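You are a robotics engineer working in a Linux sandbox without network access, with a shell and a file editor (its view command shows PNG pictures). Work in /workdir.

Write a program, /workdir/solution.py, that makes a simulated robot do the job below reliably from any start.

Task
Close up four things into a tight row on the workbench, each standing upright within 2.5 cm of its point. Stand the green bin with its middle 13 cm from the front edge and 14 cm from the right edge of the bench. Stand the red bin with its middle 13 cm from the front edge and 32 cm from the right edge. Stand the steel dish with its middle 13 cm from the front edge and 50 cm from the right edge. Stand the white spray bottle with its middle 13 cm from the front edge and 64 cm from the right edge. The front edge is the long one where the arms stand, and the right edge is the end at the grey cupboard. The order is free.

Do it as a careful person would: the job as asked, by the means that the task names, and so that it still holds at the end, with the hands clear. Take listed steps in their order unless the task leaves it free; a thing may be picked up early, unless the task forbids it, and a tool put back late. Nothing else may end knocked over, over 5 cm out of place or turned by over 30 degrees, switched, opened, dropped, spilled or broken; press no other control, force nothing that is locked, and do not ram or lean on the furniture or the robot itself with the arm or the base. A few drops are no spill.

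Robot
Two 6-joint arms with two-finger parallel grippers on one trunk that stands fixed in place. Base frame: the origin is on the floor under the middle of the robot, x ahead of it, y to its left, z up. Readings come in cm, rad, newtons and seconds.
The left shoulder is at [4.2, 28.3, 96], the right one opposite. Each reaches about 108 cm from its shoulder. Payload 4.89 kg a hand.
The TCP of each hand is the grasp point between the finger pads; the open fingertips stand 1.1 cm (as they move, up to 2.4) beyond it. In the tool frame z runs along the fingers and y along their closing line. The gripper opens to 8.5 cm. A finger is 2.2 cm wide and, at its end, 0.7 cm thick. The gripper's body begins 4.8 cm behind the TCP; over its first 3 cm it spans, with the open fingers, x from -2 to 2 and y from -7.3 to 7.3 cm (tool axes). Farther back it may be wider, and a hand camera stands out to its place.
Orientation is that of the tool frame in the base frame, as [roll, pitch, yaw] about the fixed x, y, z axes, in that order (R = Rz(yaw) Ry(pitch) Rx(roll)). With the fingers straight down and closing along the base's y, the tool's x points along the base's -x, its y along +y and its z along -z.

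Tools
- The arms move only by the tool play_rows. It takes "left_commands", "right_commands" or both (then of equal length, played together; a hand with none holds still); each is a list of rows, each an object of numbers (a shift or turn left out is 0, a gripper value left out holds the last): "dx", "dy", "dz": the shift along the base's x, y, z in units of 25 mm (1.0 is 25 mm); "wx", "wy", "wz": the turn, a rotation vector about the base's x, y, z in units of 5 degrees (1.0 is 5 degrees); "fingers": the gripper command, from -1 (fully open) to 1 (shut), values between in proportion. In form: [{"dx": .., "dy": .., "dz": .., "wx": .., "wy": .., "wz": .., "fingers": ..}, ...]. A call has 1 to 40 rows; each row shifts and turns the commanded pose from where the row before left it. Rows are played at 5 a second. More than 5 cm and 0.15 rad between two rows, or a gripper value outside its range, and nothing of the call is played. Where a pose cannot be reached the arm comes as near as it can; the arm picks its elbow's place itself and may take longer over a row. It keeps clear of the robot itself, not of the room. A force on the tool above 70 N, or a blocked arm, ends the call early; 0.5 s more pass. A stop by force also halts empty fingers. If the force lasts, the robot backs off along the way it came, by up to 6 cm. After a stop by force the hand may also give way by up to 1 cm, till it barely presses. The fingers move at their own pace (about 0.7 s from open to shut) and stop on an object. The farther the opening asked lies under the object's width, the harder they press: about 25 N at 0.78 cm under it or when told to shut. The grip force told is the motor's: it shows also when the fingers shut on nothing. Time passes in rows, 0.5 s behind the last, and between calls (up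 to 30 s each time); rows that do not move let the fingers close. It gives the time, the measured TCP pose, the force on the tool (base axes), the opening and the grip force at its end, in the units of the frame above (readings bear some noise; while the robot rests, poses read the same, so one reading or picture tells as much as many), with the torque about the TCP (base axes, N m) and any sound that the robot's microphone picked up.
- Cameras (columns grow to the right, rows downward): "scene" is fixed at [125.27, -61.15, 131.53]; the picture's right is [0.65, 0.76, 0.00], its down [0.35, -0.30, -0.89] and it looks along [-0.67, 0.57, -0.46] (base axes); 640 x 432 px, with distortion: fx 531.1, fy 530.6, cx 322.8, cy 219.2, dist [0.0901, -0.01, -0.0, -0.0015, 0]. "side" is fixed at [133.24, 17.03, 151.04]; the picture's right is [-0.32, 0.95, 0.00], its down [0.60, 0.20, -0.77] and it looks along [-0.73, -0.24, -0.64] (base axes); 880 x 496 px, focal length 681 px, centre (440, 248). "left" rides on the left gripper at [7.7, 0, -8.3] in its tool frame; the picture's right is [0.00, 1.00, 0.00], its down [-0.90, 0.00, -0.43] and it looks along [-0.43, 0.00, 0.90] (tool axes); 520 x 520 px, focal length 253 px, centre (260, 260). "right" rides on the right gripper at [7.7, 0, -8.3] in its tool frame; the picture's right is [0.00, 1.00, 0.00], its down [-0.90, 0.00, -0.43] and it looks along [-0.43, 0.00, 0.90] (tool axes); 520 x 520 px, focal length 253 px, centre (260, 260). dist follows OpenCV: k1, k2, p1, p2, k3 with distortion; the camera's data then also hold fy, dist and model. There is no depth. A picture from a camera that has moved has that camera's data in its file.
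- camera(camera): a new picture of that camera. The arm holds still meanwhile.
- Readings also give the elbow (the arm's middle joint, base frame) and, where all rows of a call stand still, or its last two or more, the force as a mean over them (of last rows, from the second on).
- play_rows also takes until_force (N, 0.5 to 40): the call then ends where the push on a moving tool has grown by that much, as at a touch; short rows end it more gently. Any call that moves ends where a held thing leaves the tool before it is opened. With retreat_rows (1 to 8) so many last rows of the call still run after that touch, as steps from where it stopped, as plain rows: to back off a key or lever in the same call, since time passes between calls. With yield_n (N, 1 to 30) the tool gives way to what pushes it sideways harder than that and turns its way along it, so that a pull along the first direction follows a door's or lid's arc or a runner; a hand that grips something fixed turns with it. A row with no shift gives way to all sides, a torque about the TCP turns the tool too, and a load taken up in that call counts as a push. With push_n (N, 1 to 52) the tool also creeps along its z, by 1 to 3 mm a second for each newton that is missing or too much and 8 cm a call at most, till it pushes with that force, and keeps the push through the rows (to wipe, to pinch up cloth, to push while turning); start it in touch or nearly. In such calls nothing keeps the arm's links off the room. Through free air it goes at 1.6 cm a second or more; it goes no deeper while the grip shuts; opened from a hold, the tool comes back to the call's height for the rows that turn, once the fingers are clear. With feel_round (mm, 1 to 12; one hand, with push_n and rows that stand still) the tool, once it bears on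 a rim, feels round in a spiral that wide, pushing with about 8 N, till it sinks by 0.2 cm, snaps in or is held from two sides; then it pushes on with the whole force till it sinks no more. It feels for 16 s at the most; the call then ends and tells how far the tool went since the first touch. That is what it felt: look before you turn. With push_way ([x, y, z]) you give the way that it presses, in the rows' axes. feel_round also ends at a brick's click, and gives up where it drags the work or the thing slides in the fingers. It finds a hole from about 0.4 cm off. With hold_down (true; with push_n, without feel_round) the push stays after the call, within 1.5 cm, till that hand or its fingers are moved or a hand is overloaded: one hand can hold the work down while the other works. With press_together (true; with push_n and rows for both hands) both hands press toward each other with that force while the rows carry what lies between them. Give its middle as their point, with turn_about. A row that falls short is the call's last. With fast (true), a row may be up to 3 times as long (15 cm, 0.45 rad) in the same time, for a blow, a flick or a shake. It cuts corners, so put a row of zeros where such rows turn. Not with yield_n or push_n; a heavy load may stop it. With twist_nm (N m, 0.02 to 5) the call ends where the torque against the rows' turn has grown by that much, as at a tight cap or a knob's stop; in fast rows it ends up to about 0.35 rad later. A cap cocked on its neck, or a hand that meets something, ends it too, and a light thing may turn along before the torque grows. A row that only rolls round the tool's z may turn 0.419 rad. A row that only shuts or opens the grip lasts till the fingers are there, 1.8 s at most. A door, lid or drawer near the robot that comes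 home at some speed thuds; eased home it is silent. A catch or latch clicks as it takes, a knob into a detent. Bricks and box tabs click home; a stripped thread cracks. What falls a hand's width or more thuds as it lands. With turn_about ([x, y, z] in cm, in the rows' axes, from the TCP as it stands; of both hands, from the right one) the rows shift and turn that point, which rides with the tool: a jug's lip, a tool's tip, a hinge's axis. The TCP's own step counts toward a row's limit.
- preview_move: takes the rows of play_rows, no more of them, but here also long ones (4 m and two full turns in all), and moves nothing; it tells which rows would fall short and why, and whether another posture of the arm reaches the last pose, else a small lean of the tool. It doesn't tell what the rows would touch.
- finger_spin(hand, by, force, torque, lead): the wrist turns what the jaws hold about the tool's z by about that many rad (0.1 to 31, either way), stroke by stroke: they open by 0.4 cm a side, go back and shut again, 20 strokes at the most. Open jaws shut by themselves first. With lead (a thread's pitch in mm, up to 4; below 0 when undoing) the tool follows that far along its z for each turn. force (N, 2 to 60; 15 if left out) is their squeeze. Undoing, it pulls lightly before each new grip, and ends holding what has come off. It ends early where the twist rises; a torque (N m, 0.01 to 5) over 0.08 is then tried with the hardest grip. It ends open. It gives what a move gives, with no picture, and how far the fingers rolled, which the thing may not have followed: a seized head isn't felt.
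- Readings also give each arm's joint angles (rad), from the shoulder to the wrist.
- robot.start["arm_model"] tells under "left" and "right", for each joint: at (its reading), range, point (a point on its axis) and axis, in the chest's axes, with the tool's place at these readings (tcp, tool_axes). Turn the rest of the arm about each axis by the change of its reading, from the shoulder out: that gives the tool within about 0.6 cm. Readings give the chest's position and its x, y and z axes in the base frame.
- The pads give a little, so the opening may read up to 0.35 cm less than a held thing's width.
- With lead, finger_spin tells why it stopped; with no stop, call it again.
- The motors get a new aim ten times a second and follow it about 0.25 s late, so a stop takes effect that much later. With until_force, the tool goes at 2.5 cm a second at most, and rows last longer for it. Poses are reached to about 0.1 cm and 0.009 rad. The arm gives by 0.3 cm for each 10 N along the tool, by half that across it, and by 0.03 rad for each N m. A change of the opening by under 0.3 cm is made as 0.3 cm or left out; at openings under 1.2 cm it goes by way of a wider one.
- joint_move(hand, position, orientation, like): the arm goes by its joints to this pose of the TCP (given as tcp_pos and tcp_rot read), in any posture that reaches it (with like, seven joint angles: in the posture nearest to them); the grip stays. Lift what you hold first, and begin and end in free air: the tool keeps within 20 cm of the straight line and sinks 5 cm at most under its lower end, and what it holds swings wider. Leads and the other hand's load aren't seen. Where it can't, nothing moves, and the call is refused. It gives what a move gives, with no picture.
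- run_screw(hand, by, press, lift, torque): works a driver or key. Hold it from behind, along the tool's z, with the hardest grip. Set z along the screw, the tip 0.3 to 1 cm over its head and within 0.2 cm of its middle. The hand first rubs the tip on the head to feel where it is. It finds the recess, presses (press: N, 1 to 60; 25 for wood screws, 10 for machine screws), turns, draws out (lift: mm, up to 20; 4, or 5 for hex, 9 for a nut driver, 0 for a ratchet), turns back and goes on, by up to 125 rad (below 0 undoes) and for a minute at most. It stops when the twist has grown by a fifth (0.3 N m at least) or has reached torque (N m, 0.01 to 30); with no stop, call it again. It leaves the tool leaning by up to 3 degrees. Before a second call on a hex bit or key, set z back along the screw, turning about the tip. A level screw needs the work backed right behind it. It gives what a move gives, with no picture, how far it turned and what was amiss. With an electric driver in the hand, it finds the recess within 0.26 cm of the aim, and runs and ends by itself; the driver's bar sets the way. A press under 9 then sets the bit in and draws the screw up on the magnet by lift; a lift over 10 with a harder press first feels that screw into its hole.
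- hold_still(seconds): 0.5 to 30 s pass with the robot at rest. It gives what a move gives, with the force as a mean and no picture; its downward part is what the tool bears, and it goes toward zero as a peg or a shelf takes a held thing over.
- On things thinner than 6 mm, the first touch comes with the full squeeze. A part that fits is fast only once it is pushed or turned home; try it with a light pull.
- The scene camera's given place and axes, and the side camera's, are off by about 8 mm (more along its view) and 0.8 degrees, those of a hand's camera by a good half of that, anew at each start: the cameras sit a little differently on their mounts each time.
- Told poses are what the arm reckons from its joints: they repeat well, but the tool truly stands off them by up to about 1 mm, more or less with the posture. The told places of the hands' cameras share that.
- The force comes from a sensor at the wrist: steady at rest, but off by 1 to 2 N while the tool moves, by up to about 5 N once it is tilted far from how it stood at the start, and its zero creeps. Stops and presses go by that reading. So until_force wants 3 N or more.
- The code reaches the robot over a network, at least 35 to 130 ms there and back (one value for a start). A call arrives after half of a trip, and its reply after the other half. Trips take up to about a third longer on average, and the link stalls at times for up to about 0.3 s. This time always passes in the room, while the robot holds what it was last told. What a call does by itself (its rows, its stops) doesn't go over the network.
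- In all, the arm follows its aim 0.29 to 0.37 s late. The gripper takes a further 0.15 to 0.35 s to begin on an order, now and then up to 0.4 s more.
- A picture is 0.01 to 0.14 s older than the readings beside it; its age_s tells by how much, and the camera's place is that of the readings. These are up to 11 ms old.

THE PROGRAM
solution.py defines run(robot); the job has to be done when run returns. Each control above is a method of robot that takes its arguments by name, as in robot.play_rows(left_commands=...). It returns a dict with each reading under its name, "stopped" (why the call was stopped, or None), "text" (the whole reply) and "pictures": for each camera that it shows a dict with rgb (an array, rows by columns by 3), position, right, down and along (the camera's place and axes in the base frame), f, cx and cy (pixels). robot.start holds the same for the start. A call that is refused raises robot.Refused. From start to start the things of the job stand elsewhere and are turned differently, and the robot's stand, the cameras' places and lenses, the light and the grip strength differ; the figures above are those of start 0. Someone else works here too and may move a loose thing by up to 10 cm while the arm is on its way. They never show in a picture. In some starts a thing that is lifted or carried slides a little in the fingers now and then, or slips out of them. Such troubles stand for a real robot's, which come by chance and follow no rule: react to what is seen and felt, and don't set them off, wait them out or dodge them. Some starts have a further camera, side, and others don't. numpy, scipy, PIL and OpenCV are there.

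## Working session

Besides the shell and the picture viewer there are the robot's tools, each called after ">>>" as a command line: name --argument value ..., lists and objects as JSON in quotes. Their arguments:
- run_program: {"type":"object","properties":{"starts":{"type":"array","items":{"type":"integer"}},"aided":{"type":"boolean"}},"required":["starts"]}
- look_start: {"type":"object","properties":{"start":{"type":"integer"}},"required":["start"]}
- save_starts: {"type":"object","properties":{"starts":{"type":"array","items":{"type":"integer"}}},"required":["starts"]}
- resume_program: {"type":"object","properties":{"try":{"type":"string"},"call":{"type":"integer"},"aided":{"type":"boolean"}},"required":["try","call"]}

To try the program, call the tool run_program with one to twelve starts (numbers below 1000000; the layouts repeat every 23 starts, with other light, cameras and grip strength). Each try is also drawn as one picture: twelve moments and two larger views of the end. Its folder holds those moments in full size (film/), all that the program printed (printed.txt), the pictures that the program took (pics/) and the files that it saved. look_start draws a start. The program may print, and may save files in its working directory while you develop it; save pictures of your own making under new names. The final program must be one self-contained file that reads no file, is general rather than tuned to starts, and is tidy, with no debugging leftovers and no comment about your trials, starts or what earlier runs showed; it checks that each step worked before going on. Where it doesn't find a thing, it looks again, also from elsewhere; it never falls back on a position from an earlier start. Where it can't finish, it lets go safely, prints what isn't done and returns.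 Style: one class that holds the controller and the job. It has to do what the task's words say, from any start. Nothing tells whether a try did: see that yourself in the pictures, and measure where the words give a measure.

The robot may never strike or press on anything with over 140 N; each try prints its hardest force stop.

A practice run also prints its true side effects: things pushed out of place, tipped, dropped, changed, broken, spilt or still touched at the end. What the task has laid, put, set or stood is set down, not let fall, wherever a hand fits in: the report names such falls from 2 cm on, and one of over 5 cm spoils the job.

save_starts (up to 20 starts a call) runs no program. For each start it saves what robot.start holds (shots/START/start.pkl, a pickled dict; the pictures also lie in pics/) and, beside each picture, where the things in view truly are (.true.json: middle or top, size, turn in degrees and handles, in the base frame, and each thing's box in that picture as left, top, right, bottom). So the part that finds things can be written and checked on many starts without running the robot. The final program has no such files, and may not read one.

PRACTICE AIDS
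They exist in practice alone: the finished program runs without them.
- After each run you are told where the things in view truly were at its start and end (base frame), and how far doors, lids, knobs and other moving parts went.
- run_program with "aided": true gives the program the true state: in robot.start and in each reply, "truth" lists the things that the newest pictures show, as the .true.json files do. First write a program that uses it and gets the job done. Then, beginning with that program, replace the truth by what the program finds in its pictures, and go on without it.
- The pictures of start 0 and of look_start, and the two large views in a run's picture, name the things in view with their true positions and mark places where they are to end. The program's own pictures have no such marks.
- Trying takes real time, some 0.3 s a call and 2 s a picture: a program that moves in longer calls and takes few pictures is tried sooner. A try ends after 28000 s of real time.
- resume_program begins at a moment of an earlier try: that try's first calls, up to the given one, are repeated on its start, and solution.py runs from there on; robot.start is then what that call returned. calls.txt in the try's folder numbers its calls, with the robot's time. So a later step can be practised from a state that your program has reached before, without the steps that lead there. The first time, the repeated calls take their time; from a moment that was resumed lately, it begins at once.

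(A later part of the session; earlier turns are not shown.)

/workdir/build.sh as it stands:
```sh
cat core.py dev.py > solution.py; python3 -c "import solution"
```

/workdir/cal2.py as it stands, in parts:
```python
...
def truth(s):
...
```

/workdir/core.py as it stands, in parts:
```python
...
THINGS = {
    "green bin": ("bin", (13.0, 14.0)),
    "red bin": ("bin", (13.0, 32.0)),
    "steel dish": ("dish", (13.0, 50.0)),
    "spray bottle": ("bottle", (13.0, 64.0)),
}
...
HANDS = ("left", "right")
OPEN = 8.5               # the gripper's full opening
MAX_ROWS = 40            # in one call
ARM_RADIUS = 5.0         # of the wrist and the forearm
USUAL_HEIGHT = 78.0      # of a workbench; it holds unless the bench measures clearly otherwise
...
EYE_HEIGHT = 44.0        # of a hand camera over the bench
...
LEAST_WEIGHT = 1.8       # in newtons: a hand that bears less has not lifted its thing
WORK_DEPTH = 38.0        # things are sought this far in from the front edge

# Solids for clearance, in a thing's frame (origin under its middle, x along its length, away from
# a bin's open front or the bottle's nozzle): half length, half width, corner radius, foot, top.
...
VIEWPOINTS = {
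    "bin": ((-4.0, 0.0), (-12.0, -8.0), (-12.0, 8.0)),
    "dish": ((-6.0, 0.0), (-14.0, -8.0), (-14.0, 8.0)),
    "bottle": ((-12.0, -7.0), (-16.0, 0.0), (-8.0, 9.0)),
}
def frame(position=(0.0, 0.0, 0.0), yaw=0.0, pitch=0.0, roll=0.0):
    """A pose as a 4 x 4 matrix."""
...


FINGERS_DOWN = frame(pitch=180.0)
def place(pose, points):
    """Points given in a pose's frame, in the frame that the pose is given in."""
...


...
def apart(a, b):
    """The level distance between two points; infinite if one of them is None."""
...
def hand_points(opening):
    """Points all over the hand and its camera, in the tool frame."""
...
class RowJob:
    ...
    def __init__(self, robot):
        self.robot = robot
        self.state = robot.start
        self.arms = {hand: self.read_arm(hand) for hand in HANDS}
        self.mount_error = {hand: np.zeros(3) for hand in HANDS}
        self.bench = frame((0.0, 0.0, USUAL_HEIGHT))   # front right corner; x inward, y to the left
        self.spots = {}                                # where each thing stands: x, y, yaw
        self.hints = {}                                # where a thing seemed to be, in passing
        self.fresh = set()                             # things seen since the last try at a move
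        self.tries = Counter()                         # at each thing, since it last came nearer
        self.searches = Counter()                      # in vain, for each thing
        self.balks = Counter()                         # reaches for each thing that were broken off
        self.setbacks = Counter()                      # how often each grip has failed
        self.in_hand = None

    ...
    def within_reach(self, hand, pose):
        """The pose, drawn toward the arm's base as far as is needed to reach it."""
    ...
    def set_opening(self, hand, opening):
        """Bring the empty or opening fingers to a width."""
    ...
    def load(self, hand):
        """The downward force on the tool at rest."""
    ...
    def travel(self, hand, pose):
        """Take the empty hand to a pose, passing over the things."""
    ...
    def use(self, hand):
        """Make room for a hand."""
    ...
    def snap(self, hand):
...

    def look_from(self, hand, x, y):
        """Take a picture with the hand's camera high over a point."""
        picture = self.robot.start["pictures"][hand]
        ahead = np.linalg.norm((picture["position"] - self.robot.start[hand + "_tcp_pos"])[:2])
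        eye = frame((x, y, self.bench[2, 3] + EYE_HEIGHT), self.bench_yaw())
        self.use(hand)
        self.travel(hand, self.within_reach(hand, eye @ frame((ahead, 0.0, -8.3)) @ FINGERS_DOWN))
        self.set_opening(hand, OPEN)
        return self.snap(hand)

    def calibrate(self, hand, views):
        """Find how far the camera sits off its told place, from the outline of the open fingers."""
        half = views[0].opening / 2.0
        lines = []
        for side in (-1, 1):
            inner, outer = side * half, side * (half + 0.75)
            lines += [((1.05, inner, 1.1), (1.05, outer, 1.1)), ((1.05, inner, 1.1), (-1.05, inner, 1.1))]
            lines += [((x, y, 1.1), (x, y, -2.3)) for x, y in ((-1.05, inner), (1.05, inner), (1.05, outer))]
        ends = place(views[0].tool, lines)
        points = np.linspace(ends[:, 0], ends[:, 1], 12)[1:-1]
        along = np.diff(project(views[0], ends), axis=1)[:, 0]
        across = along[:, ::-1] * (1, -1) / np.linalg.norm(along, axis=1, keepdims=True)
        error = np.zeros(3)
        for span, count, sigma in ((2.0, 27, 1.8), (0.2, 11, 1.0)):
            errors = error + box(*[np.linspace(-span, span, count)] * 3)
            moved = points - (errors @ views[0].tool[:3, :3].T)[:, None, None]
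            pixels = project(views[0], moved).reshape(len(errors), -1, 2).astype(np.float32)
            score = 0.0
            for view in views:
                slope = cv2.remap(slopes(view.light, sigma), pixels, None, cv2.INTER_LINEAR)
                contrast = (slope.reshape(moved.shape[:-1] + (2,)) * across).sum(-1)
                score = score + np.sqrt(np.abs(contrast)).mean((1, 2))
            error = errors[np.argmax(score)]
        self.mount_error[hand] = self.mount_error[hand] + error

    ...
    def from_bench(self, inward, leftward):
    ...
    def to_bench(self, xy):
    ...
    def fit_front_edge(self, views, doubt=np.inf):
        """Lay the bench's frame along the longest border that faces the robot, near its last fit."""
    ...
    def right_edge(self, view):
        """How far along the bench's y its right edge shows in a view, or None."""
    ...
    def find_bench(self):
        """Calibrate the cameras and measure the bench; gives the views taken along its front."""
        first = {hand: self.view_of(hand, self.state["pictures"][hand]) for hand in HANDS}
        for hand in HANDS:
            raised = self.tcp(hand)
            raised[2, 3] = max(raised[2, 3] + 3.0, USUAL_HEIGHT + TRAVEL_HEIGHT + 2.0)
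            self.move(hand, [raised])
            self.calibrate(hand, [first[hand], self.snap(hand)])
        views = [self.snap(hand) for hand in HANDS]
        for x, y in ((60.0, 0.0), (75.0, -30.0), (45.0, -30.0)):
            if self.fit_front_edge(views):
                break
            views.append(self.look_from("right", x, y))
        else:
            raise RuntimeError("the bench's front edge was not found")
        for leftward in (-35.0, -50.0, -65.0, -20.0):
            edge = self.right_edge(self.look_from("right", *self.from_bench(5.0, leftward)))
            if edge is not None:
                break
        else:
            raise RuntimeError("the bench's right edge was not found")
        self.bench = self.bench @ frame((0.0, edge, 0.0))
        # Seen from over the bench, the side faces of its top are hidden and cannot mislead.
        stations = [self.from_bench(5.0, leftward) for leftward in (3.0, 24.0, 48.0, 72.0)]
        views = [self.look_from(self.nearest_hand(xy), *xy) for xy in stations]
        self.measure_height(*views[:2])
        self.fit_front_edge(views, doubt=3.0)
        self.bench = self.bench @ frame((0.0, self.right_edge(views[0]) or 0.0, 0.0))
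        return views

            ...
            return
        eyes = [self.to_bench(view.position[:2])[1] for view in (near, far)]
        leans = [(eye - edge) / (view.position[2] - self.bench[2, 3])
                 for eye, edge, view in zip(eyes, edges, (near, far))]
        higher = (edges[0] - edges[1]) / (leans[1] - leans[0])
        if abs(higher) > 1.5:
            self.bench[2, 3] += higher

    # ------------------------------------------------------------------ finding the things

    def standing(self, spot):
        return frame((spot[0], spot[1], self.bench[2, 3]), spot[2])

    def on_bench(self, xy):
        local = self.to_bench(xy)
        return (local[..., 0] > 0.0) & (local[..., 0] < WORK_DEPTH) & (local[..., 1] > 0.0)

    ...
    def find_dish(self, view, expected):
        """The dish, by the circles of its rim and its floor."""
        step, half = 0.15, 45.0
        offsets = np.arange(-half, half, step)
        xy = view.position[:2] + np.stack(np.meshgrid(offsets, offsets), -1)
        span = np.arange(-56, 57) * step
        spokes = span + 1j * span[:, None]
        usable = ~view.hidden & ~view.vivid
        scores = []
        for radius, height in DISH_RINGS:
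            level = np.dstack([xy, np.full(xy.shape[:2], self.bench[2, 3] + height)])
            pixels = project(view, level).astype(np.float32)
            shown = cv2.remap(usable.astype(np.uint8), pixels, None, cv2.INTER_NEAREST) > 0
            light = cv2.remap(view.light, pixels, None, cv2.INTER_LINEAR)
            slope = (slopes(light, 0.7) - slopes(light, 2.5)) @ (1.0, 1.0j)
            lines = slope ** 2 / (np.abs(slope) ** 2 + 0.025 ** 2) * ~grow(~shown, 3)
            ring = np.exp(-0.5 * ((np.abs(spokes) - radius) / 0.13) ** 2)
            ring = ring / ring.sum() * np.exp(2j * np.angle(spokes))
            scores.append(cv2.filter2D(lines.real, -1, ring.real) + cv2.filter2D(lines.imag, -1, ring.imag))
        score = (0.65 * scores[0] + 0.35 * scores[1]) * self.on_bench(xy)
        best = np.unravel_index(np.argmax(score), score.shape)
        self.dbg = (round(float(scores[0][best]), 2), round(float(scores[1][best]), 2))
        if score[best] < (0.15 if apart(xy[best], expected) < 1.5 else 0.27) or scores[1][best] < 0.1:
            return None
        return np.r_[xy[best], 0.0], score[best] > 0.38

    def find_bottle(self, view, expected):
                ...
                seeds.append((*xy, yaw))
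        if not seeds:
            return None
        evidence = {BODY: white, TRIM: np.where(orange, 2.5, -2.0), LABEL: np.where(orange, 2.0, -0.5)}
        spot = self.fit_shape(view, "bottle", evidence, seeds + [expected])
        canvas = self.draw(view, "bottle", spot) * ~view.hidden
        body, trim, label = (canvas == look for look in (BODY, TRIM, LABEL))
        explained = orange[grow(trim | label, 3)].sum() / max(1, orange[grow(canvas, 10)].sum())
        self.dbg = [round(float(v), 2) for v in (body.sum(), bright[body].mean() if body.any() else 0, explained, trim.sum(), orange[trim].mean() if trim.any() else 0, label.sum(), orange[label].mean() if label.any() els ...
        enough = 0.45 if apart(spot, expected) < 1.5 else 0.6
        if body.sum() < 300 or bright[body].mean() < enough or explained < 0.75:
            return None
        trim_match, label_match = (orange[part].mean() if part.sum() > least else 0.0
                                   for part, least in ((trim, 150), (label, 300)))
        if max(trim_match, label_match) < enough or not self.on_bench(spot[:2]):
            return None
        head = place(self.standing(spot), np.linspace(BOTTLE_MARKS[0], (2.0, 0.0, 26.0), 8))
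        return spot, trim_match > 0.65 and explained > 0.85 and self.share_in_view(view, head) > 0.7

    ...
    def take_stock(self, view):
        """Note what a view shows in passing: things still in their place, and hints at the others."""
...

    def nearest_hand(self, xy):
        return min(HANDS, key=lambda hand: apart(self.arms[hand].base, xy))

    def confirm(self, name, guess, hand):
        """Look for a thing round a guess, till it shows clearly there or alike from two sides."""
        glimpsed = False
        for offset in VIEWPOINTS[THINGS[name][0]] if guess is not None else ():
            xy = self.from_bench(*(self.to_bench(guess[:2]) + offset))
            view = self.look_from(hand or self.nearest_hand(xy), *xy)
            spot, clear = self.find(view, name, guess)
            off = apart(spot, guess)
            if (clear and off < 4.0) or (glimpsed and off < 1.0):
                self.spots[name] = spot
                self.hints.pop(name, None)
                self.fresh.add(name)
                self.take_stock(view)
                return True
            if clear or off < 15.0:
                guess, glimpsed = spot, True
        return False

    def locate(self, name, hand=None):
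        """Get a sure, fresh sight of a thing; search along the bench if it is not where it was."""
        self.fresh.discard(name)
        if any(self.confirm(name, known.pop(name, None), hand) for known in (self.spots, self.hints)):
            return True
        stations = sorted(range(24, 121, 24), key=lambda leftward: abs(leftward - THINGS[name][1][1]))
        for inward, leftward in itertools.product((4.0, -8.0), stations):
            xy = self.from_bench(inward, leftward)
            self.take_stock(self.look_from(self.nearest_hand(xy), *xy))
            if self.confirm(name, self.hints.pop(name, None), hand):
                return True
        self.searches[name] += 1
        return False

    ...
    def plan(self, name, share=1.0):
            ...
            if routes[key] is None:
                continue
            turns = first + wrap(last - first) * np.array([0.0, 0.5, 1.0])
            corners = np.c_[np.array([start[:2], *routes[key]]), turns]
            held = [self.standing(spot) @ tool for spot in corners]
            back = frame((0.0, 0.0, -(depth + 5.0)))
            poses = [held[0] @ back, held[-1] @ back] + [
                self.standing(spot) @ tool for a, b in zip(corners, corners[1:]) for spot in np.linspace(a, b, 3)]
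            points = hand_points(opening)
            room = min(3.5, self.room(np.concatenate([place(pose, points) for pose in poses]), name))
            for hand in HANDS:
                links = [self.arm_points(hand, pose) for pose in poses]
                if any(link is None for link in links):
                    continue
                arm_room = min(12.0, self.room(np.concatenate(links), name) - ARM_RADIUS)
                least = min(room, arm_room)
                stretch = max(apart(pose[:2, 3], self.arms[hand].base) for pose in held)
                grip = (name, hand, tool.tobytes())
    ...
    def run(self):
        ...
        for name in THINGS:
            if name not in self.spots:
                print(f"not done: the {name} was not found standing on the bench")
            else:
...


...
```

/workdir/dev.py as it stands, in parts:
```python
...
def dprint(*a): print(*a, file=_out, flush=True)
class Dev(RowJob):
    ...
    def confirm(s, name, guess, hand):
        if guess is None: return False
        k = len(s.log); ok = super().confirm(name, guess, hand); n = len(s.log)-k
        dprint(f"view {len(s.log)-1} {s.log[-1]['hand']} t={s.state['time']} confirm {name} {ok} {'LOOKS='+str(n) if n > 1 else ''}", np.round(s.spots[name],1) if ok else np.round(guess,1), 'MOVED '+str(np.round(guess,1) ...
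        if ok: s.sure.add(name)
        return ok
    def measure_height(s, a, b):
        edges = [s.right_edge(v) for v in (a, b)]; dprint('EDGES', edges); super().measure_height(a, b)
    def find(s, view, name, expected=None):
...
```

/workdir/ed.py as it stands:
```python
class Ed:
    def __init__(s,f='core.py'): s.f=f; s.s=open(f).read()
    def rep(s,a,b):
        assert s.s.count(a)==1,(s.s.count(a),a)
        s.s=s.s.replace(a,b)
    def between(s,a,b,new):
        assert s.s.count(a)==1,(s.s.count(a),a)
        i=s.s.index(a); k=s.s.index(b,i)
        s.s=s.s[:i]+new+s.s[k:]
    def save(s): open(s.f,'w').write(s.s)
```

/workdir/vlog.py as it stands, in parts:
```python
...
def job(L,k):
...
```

```bash
cd /workdir && time python3 mc.py 8 90 | cut -c1-260
```

```text
1 10 ok ['greenr1.0:3.8', 'red br1.0:3.7', 'steell1.0:3.6', 'sprayl1.0:3.8', 'push steel [17.3 50.4]', 'steelr1.0:0.2'] 
11 13 ok ['greenr1.0:3.8', 'red br1.0:3.7', 'steell1.0:3.2', 'sprayl1.0:3.8', 'push steel [22.4 49.6]', 'steelr1.0:0.9'] 
21 22 ok ['greenr1.0:3.8', 'red br1.0:3.7', 'steell1.0:3.5', 'sprayl1.0:3.8', 'push steel [22.9 50. ]', 'steelr1.0:0.5'] 
10 27 ok ['greenr1.0:3.8', 'red br1.0:3.7', 'steell1.0:3.6', 'sprayl1.0:3.7', 'push steel [16.6 50. ]', 'steelr1.0:0.8'] 
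7 28 ok ['greenr1.0:3.8', 'red br1.0:3.7', 'steell1.0:3.4', 'sprayl1.0:3.8', 'push steel [21.4 49.9]', 'steelr1.0:0.6'] 
0 34 ok ['greenr1.0:3.8', 'red br1.0:3.7', 'steell1.0:3.3', 'sprayl1.0:3.7', 'push steel [16.7 50. ]', 'steelr1.0:0.8'] 
16 35 ok ['greenr1.0:3.7', 'red br1.0:3.7', 'steell1.0:3.3', 'sprayl1.0:3.7', 'push steel [21.7 50.2]', 'steelr1.0:0.3'] 
4 36 ok ['greenr1.0:3.8', 'red br1.0:3.6', 'steell1.0:3.5', 'sprayl1.0:3.7', 'push steel [18.  51.1]', 'steelr1.0:0.8'] 
14 37 ok ['greenr1.0:3.7', 'red br1.0:3.6', 'steelr1.0:2.9', 'sprayl1.0:3.4', 'push steel [16.5 51.2]', 'steelr1.0:0.9'] 
13 53 ok ['greenr1.0:3.8', 'red br1.0:3.8', 'steelr1.0:2.8', 'sprayl1.0:3.7', 'push steel [20.6 50.9]', 'steelr1.0:0.7'] 
5 60 ok ['push steel [16.6 86.9]', 'greenr1.0:3.7', 'red br1.0:3.1', 'steell1.0:0.5', 'sprayl1.0:3.7'] 
19 61 ok ['greenr1.0:3.8', 'red br1.0:3.7', 'steelr1.0:2.9', 'sprayl1.0:3.7', 'push steel [21.4 50.8]', 'steelr1.0:0.5'] 
0 62 ok ['greenr1.0:3.8', 'red br1.0:3.7', 'steell1.0:3.3', 'sprayl1.0:3.7', 'push steel [16.8 49.7]', 'steelr1.0:1.0'] 
18 66 ok ['greenr1.0:3.8', 'red br1.0:3.7', 'steell1.0:3.5', 'sprayl1.0:3.7', 'push steel [18.1 51.2]', 'steelr1.0:0.9'] 
9 68 ok ['greenr1.0:3.7', 'red br1.0:3.6', 'steell1.0:3.3', 'sprayl1.0:3.7', 'push steel [21.1 49.8]', 'steelr1.0:0.7'] 
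5 87 ok ['greenr1.0:3.7', 'push red b [18.6 64.2]', 'red bl1.0:-0.2', 'steell1.0:2.9', 'sprayl1.0:3.7'] 
5 88 ok ['push red b [16.9 65.2]', 'greenr1.0:3.7', 'red br1.0:0.2', 'steell1.0:2.9', 'sprayl1.0:3.7'] 
real	3m12.560s
user	6m19.363s
sys	0m2.731s
```

```bash
cd /workdir && python3 - <<'E'
from cal2 import truth
import numpy as np, collections
R=collections.defaultdict(list)
for s in range(40):
    T=truth(s); c=T['workbench']['centre']; f=np.array([c[0]-35.75,c[1]-145.25,78])
    for n,t in T.items():
        if 'centre' in t and 'size' in t: R[n].append((np.round(np.array(t['centre'])-f,0).tolist(),t['size'],t.get('turn',t.get('yaw'))))
for n,v in R.items():
    if n in('workbench',): continue
    print(n,len(v),v[0], 'varies' if len({tuple(x[0]) for x in v})>3 else '')
E
```

```text
green parts bin 40 ([16.0, 21.0, 6.0], [15.0, 23.5, 12.5], -90.0) varies
red parts bin 40 ([9.0, 48.0, 6.0], [15.0, 23.5, 12.5], -90.0) varies
steel parts dish 40 ([17.0, 72.0, 2.0], [15.0, 14.6, 4.2], -8.0) varies
cleaner spray 40 ([21.0, 86.0, 14.0], [11.1, 5.8, 27.0], 0.0) varies
thermostat 14 ([28.0, 65.0, 1.0], [3.0, 0.9, 1.8], 2.0) 
marker pen 6 ([33.0, 6.0, 1.0], [13.5, 2.0, 1.8], 0.0) 
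sleeve 1 ([35.0, 53.0, 2.0], [10.0, 0.8, 0.5], -73.0) 
```

```bash
cd /workdir && python3 - <<'E'
import pickle, numpy as np, cv2
from cal2 import truth
from mont import mont
ims=[]
for s in (20,21,22,13,7,10):
    d=pickle.load(open(f'shots/{s}/start.pkl','rb')); p=d['pictures']['scene']; c=truth(s)['workbench']['centre']
    print(s,np.round(np.array(p['position'])-(c[0]-35.75,c[1]-145.25,78),1),np.round(p['along'],2))
    im=p['rgb'][...,::-1].copy(); cv2.putText(im,str(s),(5,20),0,.7,(0,255,255),2); ims.append(cv2.resize(im,(640,432)))
cv2.imwrite('/tmp/m1.png',np.vstack([np.hstack(ims[i:i+2]) for i in (0,2,4)]))
E
```

```text
20 [-57.2 -11.5  40.5] [ 0.73  0.64 -0.24]
21 [ 17.8 -29.2  46.7] [-0.25  0.89 -0.39]
22 [ 66.3 -10.4  50.4] [-0.67  0.63 -0.4 ]
13 [-44.4 -13.7  48.7] [ 0.62  0.69 -0.37]
7 [ 60.4 -53.3  54.7] [-0.48  0.82 -0.31]
10 [-49.  133.9  59.2] [ 0.62 -0.67 -0.41]
```

View /tmp/m1.png

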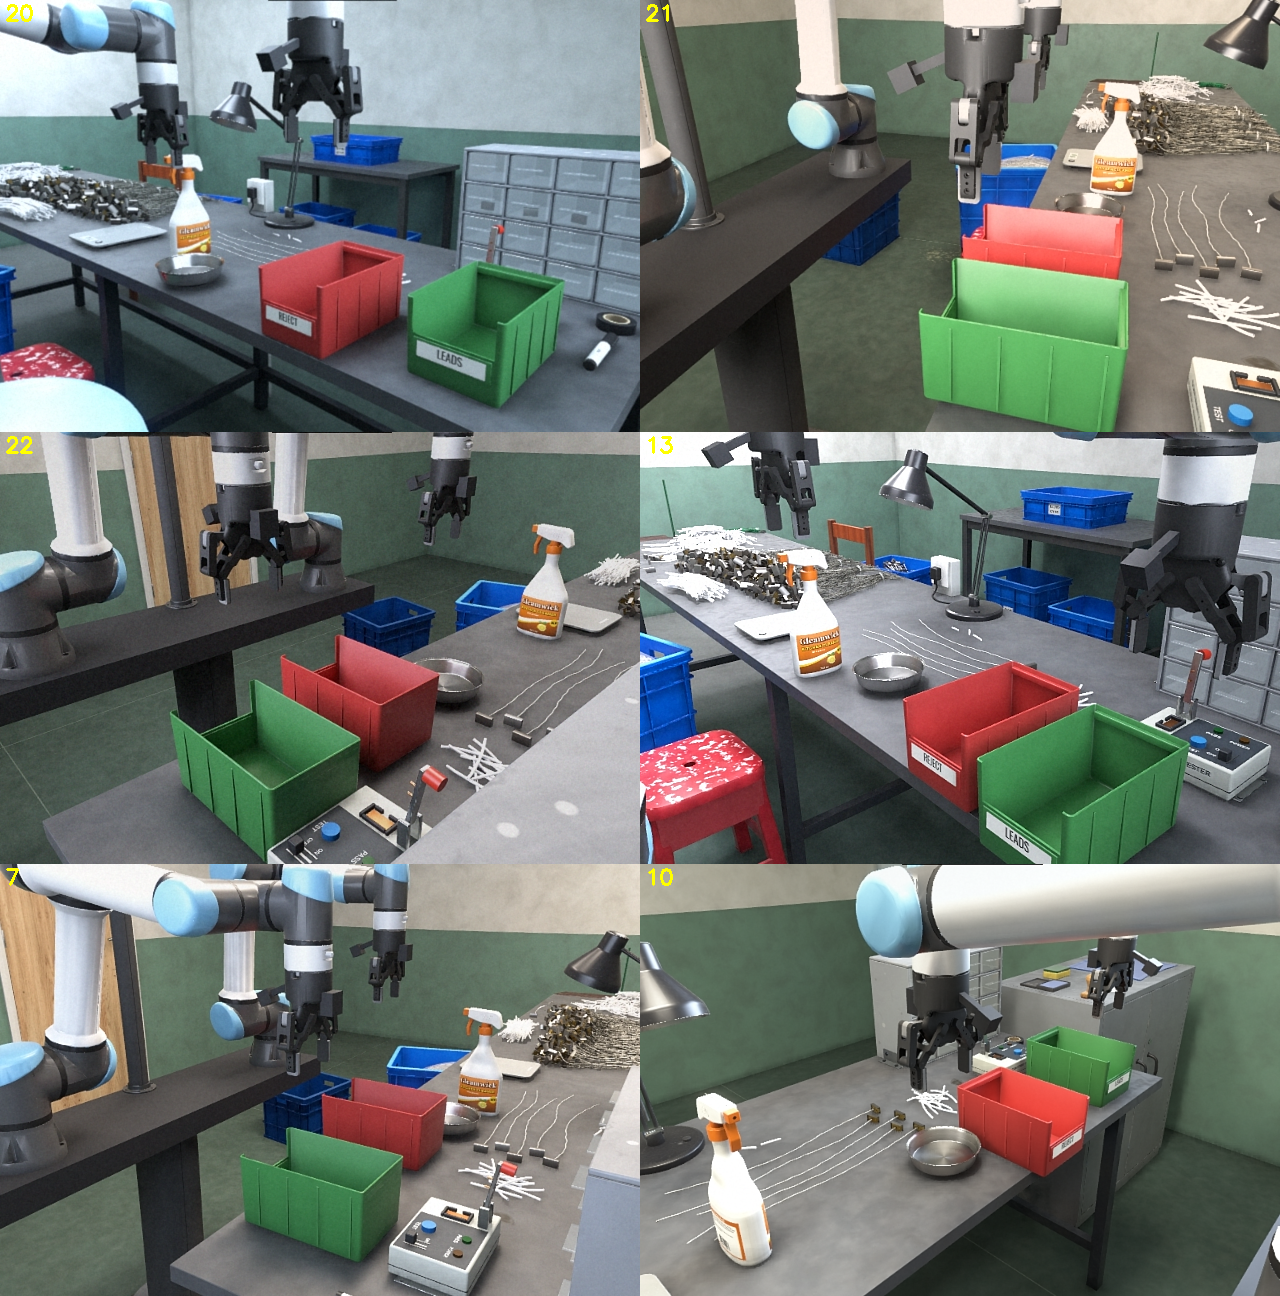

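```bash
cd /workdir && python3 - <<'E'
import pickle, numpy as np, cv2
from cal2 import truth
def ray(s,u,v,cam='scene'):
    d=pickle.load(open(f'shots/{s}/start.pkl','rb')); p=d['pictures'][cam]; c=truth(s)['workbench']['centre']
    h,w=p['rgb'].shape[:2]; u*=w/640; v*=h/432
    r=np.array(p['along'])+np.array(p['right'])*(u-p['cx'])/p['f']+np.array(p['down'])*(v-p['cy'])/p['f']
    return np.array(p['position'])-(c[0]-35.75,c[1]-145.25,78), r/np.linalg.norm(r)
def tri(obs):
    A=np.zeros((3,3)); b=np.zeros(3)
    for o in obs:
        p,r=ray(*o); M=np.eye(3)-np.outer(r,r); A+=M; b+=M@p
    return np.linalg.solve(A,b).round(1)
print('shade opening middle',tri([(20,232,124),(13,905-640,496-432),(7,590,980-864)]))
print('shade front',tri([(21,1204-640,42),(7,565,970-864),(10,708-640,1008-864)]))
E
python3 - <<'E'
import sys; sys.path.insert(0,'/workdir')
import vlog, numpy as np, core
L=vlog.load('/workdir/runs/010_start13'); A=np.zeros((3,3)); b=np.zeros(3)
for k,(u,v) in ((5,(313/2,(388+200)/2)),(6,(50/2,(982-600+200)/2))):
    j,vw,_=vlog.job(L,k); r=np.r_[(np.array([u,v])-vw.centre)/vw.focal,1]@vw.axes; r/=np.linalg.norm(r); M=np.eye(3)-np.outer(r,r); A+=M; b+=M@vw.position
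print('cupboard top front-left corner',(np.linalg.solve(A,b)-(55,-61,78)).round(1))
E
```

```text
shade opening middle [ 44.  110.9  31.9]
shade front [ 36.9 102.9  36.6]
cupboard top front-left corner [ 27.  -12.5  10.3]
```

```bash
cd /workdir && cp core.py core_v4.py && cat > /tmp/p3.py <<'E'
import sys; sys.path.insert(0,'/workdir')
from ed import Ed
e=Ed()
e.rep('''WORK_DEPTH = 38.0        # things are sought this far in from the front edge
''','''WORK_DEPTH = 38.0        # things are sought this far in from the front edge
FREE_DEPTH = 27.0        # farther in, the bench is crowded: the hands keep out if they can
''')
e.rep('''        self.bench = frame((0.0, 0.0, USUAL_HEIGHT))   # front right corner; x inward, y to the left
''','''        # The bench's front right corner, x inward and y to the left; under the hands until measured.
        self.bench = frame((self.state["left_tcp_pos"][0], 0.0, USUAL_HEIGHT))
''')
e.between('    def look_from(self, hand, x, y):','    def calibrate','''    def look_from(self, inward, leftward, hand=None):
        """Take a picture from high over a point of the bench's front, by default with the nearer hand."""
        eye = self.bench @ frame((min(inward, FREE_DEPTH - 11.0), leftward, EYE_HEIGHT))
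        hand = hand or min(HANDS, key=lambda side: apart(self.arms[side].base, eye[:2, 3]))
        self.use(hand)
        self.travel(hand, self.within_reach(hand, eye @ FINGERS_DOWN @ frame(-CAMERA_MOUNT)))
        self.set_opening(hand, OPEN)
        return self.snap(hand)

''')
e.rep('''ARM_RADIUS = 5.0 ''','''CAMERA_MOUNT = np.array([7.7, 0.0, -8.3])      # in the tool frame
ARM_RADIUS = 5.0 ''')
e.between('''        for x, y in ((60.0, 0.0), (75.0, -30.0), (45.0, -30.0)):''','''    # ------------------------------------------------------------------ finding the things''','''        for inward, leftward in ((0.0, 0.0), (15.0, -30.0), (-15.0, -30.0), (0.0, 30.0)):
            if self.fit_front_edge(views):
                break
            views.append(self.look_from(inward, leftward))
        else:
            raise RuntimeError("the bench's front edge was not found")
        for leftward in (-35.0, -50.0, -65.0, -20.0):
            edge = self.right_edge(self.look_from(5.0, leftward))
            if edge is not None:
                break
        else:
            raise RuntimeError("the bench's right edge was not found")
        self.bench = self.bench @ frame((0.0, edge, 0.0))
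        # Seen from over the bench, the side faces of its top are hidden and cannot mislead.
        views = [self.look_from(5.0, leftward) for leftward in (3.0, 14.0, 26.0, 50.0, 74.0)]
        self.measure_height(views[:3])
        self.fit_front_edge(views, doubt=3.0)
        self.bench = self.bench @ frame((0.0, self.right_edge(views[0]) or 0.0, 0.0))
        return views

    def measure_height(self, views):
        """Triangulate the right edge; the height is changed if all the views agree that it is off."""
        sights = []
        for view in views:
            edge = self.right_edge(view)
            if edge is not None:
                aside = self.to_bench(view.position[:2])[1] - edge
                sights.append((edge, aside / (view.position[2] - self.bench[2, 3])))
        rises = [(sights[0][0] - edge) / (lean - sights[0][1]) for edge, lean in sights[1:]]
        if len(rises) > 1 and (min(rises) > 1.2 or max(rises) < -1.2):
            self.bench[2, 3] += rises[-1]

''')
e.rep('''    def nearest_hand(self, xy):
        return min(HANDS, key=lambda hand: apart(self.arms[hand].base, xy))

''','')
e.rep('''        glimpsed = False
        for offset in VIEWPOINTS[THINGS[name][0]] if guess is not None else ():
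            xy = self.from_bench(*(self.to_bench(guess[:2]) + offset))
            view = self.look_from(hand or self.nearest_hand(xy), *xy)
''','''        if guess is None:
            return False
        glimpsed = False
        for offset in VIEWPOINTS[THINGS[name][0]]:
            view = self.look_from(*(self.to_bench(guess[:2]) + offset), hand)
''')
e.rep('''            xy = self.from_bench(inward, leftward)
            self.take_stock(self.look_from(self.nearest_hand(xy), *xy))
''','''            self.take_stock(self.look_from(inward, leftward))
''')
e.rep('trim_match > 0.65 and','trim_match > 0.55 and')
e.rep('''        self.dbg = (round(float(scores[0][best]), 2), round(float(scores[1][best]), 2))
''','')
e.between('        self.dbg = [round','        enough = ','')
e.rep('''            points = hand_points(opening)
            room = min(3.5, self.room(np.concatenate([place(pose, points) for pose in poses]), name))
''','''            shell = hand_points(opening)
            swept = np.concatenate([place(pose, shell) for pose in poses])
            room = min(3.5, self.room(swept, name))
            cost += 0.2 * max(0.0, self.to_bench(swept[:, :2])[:, 0].max() - FREE_DEPTH)
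''')
e.rep('''            if name not in self.spots:
                print(f"not done: the {name} was not found standing on the bench")''','''            if name not in self.fresh:
                print(f"not done: the {name} was not seen standing on the bench")''')
e.save()
e=Ed('dev.py')
e.rep('''    def measure_height(s, a, b):
        edges = [s.right_edge(v) for v in (a, b)]; dprint('EDGES', edges); super().measure_height(a, b)''','''    def measure_height(s, views):
        dprint('EDGES', [s.right_edge(v) for v in views]); super().measure_height(views)''')
e.save()
E
python3 /tmp/p3.py && sh build.sh && awk 'length>100{print FILENAME": "FNR": "length}' core.py | wc -l; awk 'length>108{print FNR": "length}' core.py; sed -n '14,50p;186,345p' core.py
```

```text
32
366: 109
556: 110
586: 112
712: 111
753: 114
783: 111
from scipy.spatial.transform import Rotation

# For each thing: its kind, and its point as distances from the front edge and the right edge.
THINGS = {
    "green bin": ("bin", (13.0, 14.0)),
    "red bin": ("bin", (13.0, 32.0)),
    "steel dish": ("dish", (13.0, 50.0)),
    "spray bottle": ("bottle", (13.0, 64.0)),
}
TOLERANCE = 2.5          # what the task allows
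SETTLED = 1.2            # nearer than this to its point, a thing is left alone
MAX_TRIES = 9            # in a row, that bring a thing no nearer to its point
MAX_SEARCHES = 2         # of the whole bench, for each thing

HANDS = ("left", "right")
OPEN = 8.5               # the gripper's full opening
MAX_ROWS = 40            # in one call
CAMERA_MOUNT = np.array([7.7, 0.0, -8.3])      # in the tool frame
ARM_RADIUS = 5.0         # of the wrist and the forearm
USUAL_HEIGHT = 78.0      # of a workbench; it holds unless the bench measures clearly otherwise
TRAVEL_HEIGHT = 34.0     # of the TCP over the bench: the fingers pass over the bottle
EYE_HEIGHT = 44.0        # of a hand camera over the bench
LIFT = 1.4               # of a carried thing over the bench
LEAST_WEIGHT = 1.8       # in newtons: a hand that bears less has not lifted its thing
WORK_DEPTH = 38.0        # things are sought this far in from the front edge
FREE_DEPTH = 27.0        # farther in, the bench is crowded: the hands keep out if they can

# Solids for clearance, in a thing's frame (origin under its middle, x along its length, away from
# a bin's open front or the bottle's nozzle): half length, half width, corner radius, foot, top.
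SOLIDS = {
    "bin": [(11.75, 7.5, 0.5, 0.0, 12.5)],
    "dish": [(7.5, 7.5, 7.5, 0.0, 4.2)],
    "bottle": [(5.55, 2.9, 2.5, 0.0, 15.0), (5.55, 1.7, 1.0, 15.0, 27.0)],
}
DISH_RINGS = ((7.45, 4.1), (6.55, 0.3))      # radius and height of its rim and of its floor
DISH_FLARE = 20.0                            # of its wall at the rim, from the upright
BOTTLE_MARKS = ((-4.9, 0.0, 26.0), (0.0, 0.0, 21.5), (-3.8, 0.0, 22.0), (0.0, -2.7, 6.0))
def grow(mask, pixels):
    return cv2.dilate(mask.astype(np.uint8), np.ones((2 * pixels + 1,) * 2, np.uint8)) > 0


def fill(canvas, pixels, value):
    hull = cv2.convexHull(np.round(np.clip(pixels, -3000, 3000) * 16).astype(np.int32))
    cv2.fillConvexPoly(canvas, hull, value, shift=4)


class RowJob:
    """The controller and the job."""

    def __init__(self, robot):
        self.robot = robot
        self.state = robot.start
        self.arms = {hand: self.read_arm(hand) for hand in HANDS}
        self.mount_error = {hand: np.zeros(3) for hand in HANDS}
        # The bench's front right corner, x inward and y to the left; under the hands until measured.
        self.bench = frame((self.state["left_tcp_pos"][0], 0.0, USUAL_HEIGHT))
        self.spots = {}                                # where each thing stands: x, y, yaw
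        self.hints = {}                                # where a thing seemed to be, in passing
        self.fresh = set()                             # things seen since the last try at a move
        self.tries = Counter()                         # at each thing, since it last came nearer
        self.searches = Counter()                      # in vain, for each thing
        self.balks = Counter()                         # reaches for each thing that were broken off
        self.setbacks = Counter()                      # how often each grip has failed
        self.in_hand = None

    # ------------------------------------------------------------------ the arms

    def read_arm(self, hand):
        """The lengths of an arm, from the robot's own model."""
        model = self.state["arm_model"][hand]
        points, axes = np.array(model["point"]), np.array(model["axis"])

        def in_plane(a, b):
            return np.linalg.norm(np.cross(points[a] - points[b], axes[1]))

        return SimpleNamespace(
            base=points[0] + self.state["chest position"], side=np.sign(points[0][1]),
            offset=abs((points[6] - points[0]) @ axes[1]),
            upper=in_plane(3, 1), fore=in_plane(4, 3),
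            wrist=abs((points[6] - points[5]) @ axes[5]),
            hand=abs((points[5] - model["tcp"]) @ axes[6]))

    def arm_points(self, hand, pose):
        """Points along the wrist and the forearm with the tool at a pose; None if out of reach."""
        arm = self.arms[hand]
        centre = pose[:3, 3] - arm.hand * pose[:3, 2]
        span = centre - arm.base
        swing = np.arctan2(span[1], span[0]) + arm.side * np.arcsin(
            min(1.0, arm.offset / np.hypot(*span[:2])))
        across = np.array([-np.sin(swing), np.cos(swing), 0.0])
        ahead = np.cross(pose[:3, 2], across)
        bend = centre - arm.wrist * ahead / np.linalg.norm(ahead)
        outward = arm.side * across
        wrist = bend + arm.offset * outward
        length = np.linalg.norm(wrist - arm.base)
        if length > 0.975 * (arm.upper + arm.fore):
            return None
        chord = (wrist - arm.base) / length
        along = (arm.upper ** 2 - arm.fore ** 2 + length ** 2) / (2.0 * length)
        elbow = arm.base + along * chord + np.sqrt(arm.upper ** 2 - along ** 2) * np.cross(chord, across)
        return np.r_[np.linspace(centre, bend, 3), np.linspace(bend, bend + 18.0 * outward, 7),
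                     np.linspace(wrist, elbow, 10)]

    def within_reach(self, hand, pose):
        """The pose, drawn toward the arm's base as far as is needed to reach it."""
        pose = pose.copy()
        inward = self.arms[hand].base[:2] - pose[:2, 3]
        for _ in range(100):
            if self.arm_points(hand, pose) is not None:
                break
            pose[:2, 3] += inward / 150.0
        return pose

    def tcp(self, hand):
        roll, pitch, yaw = np.degrees(self.state[hand + "_tcp_rot"])
        return frame(self.state[hand + "_tcp_pos"], yaw, pitch, roll)

    def play(self, hand, rows, **guard):
        """Play rows; False if the robot stopped before their end."""
        self.state = self.robot.play_rows(**{hand + "_commands": rows}, **guard)
        return not self.state["stopped"]

    def move(self, hand, poses, speed=20.0, **guard):
        """Go in straight lines through poses, easing in and out; False if stopped on the way."""
        calls, here = [], self.tcp(hand)
        for there in poses:
            shift = there[:3, 3] - here[:3, 3]
            turn = Rotation.from_matrix(there[:3, :3] @ here[:3, :3].T).as_rotvec(degrees=True)
            length = max(np.linalg.norm(shift) * 5.0 / speed,
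                         np.linalg.norm(turn) / min(7.5, 0.6 * speed))
            if length < 0.02:
                continue
            count = min(MAX_ROWS, int(np.ceil(length)) + 2)
            shares = np.minimum(3, np.minimum(np.arange(count) + 1, count - np.arange(count)))
            steps = np.outer(shares / shares.sum(), np.r_[shift / 2.5, turn / 5.0])
            if not calls or len(calls[-1]) + count > MAX_ROWS:
                calls.append([])
            calls[-1] += [dict(zip(("dx", "dy", "dz", "wx", "wy", "wz"), step)) for step in steps.tolist()]
            here = there
        return all(self.play(hand, rows, **guard) for rows in calls)

    def set_opening(self, hand, opening):
        """Bring the empty or opening fingers to a width."""
        for _ in range(3):
            if abs(self.state[hand + "_gripper_width"] - opening) < 0.35:
                return
            self.play(hand, [{"fingers": 1.0 - 2.0 * opening / OPEN}])

    def load(self, hand):
        """The downward force on the tool at rest."""
        self.state = self.robot.hold_still(seconds=0.6)
        return -self.state[hand + "_contact_force"][2]

    def overhead(self, hand, pose):
        """A pose over the given one that is clear of everything on the bench."""
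        pose = pose.copy()
        pose[2, 3] = max(pose[2, 3], self.bench[2, 3] + TRAVEL_HEIGHT)
        return self.within_reach(hand, pose)

    def travel(self, hand, pose):
        """Take the empty hand to a pose, passing over the things."""
        for _ in range(2):
            route = [self.overhead(hand, self.tcp(hand)), self.overhead(hand, pose), pose]
            if self.move(hand, route) and np.linalg.norm((self.tcp(hand) - pose)[:3, 3]) < 1.0:
                return True
        return False

    def park(self, hand):
        """Hold a hand high, off the bench and out of the other's way."""
        arm = self.arms[hand]
        rest = (arm.base[0] + 42.0, arm.base[1] + 6.0 * arm.side, self.bench[2, 3] + 38.0)
        if np.linalg.norm(self.tcp(hand)[:3, 3] - rest) > 2.0:
            self.travel(hand, frame(rest) @ FINGERS_DOWN)

    def use(self, hand):
        """Make room for a hand."""
        self.park(HANDS[1 - HANDS.index(hand)])

    # ------------------------------------------------------------------ the cameras

    def view_of(self, hand, picture):
        """A picture of a hand's camera with its true place and its colour measures."""
        tool = self.tcp(hand)
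        logs = np.log(picture["rgb"].astype(np.float32) + DARK)
        view = SimpleNamespace(
            tool=tool, opening=self.state[hand + "_gripper_width"],
            position=picture["position"] + tool[:3, :3] @ self.mount_error[hand],
            axes=np.array([picture["right"], picture["down"], picture["along"]]),
            focal=picture["f"], centre=np.array([picture["cx"], picture["cy"]]) - 0.5,
            light=logs.mean(2), over_red=logs[..., 1] - logs[..., 0],
            over_blue=logs[..., 1] - logs[..., 2])
        gripper = np.zeros(view.light.shape, np.uint8)
        for part in gripper_parts(min(view.opening, OPEN)):
            fill(gripper, project(view, place(tool, np.concatenate(part))), 1)
        view.hidden = grow(gripper, 4)
        view.vivid = np.maximum(np.abs(blur(view.over_red, 1.0)), np.abs(blur(view.over_blue, 1.0))) > 0.33
        return view
```

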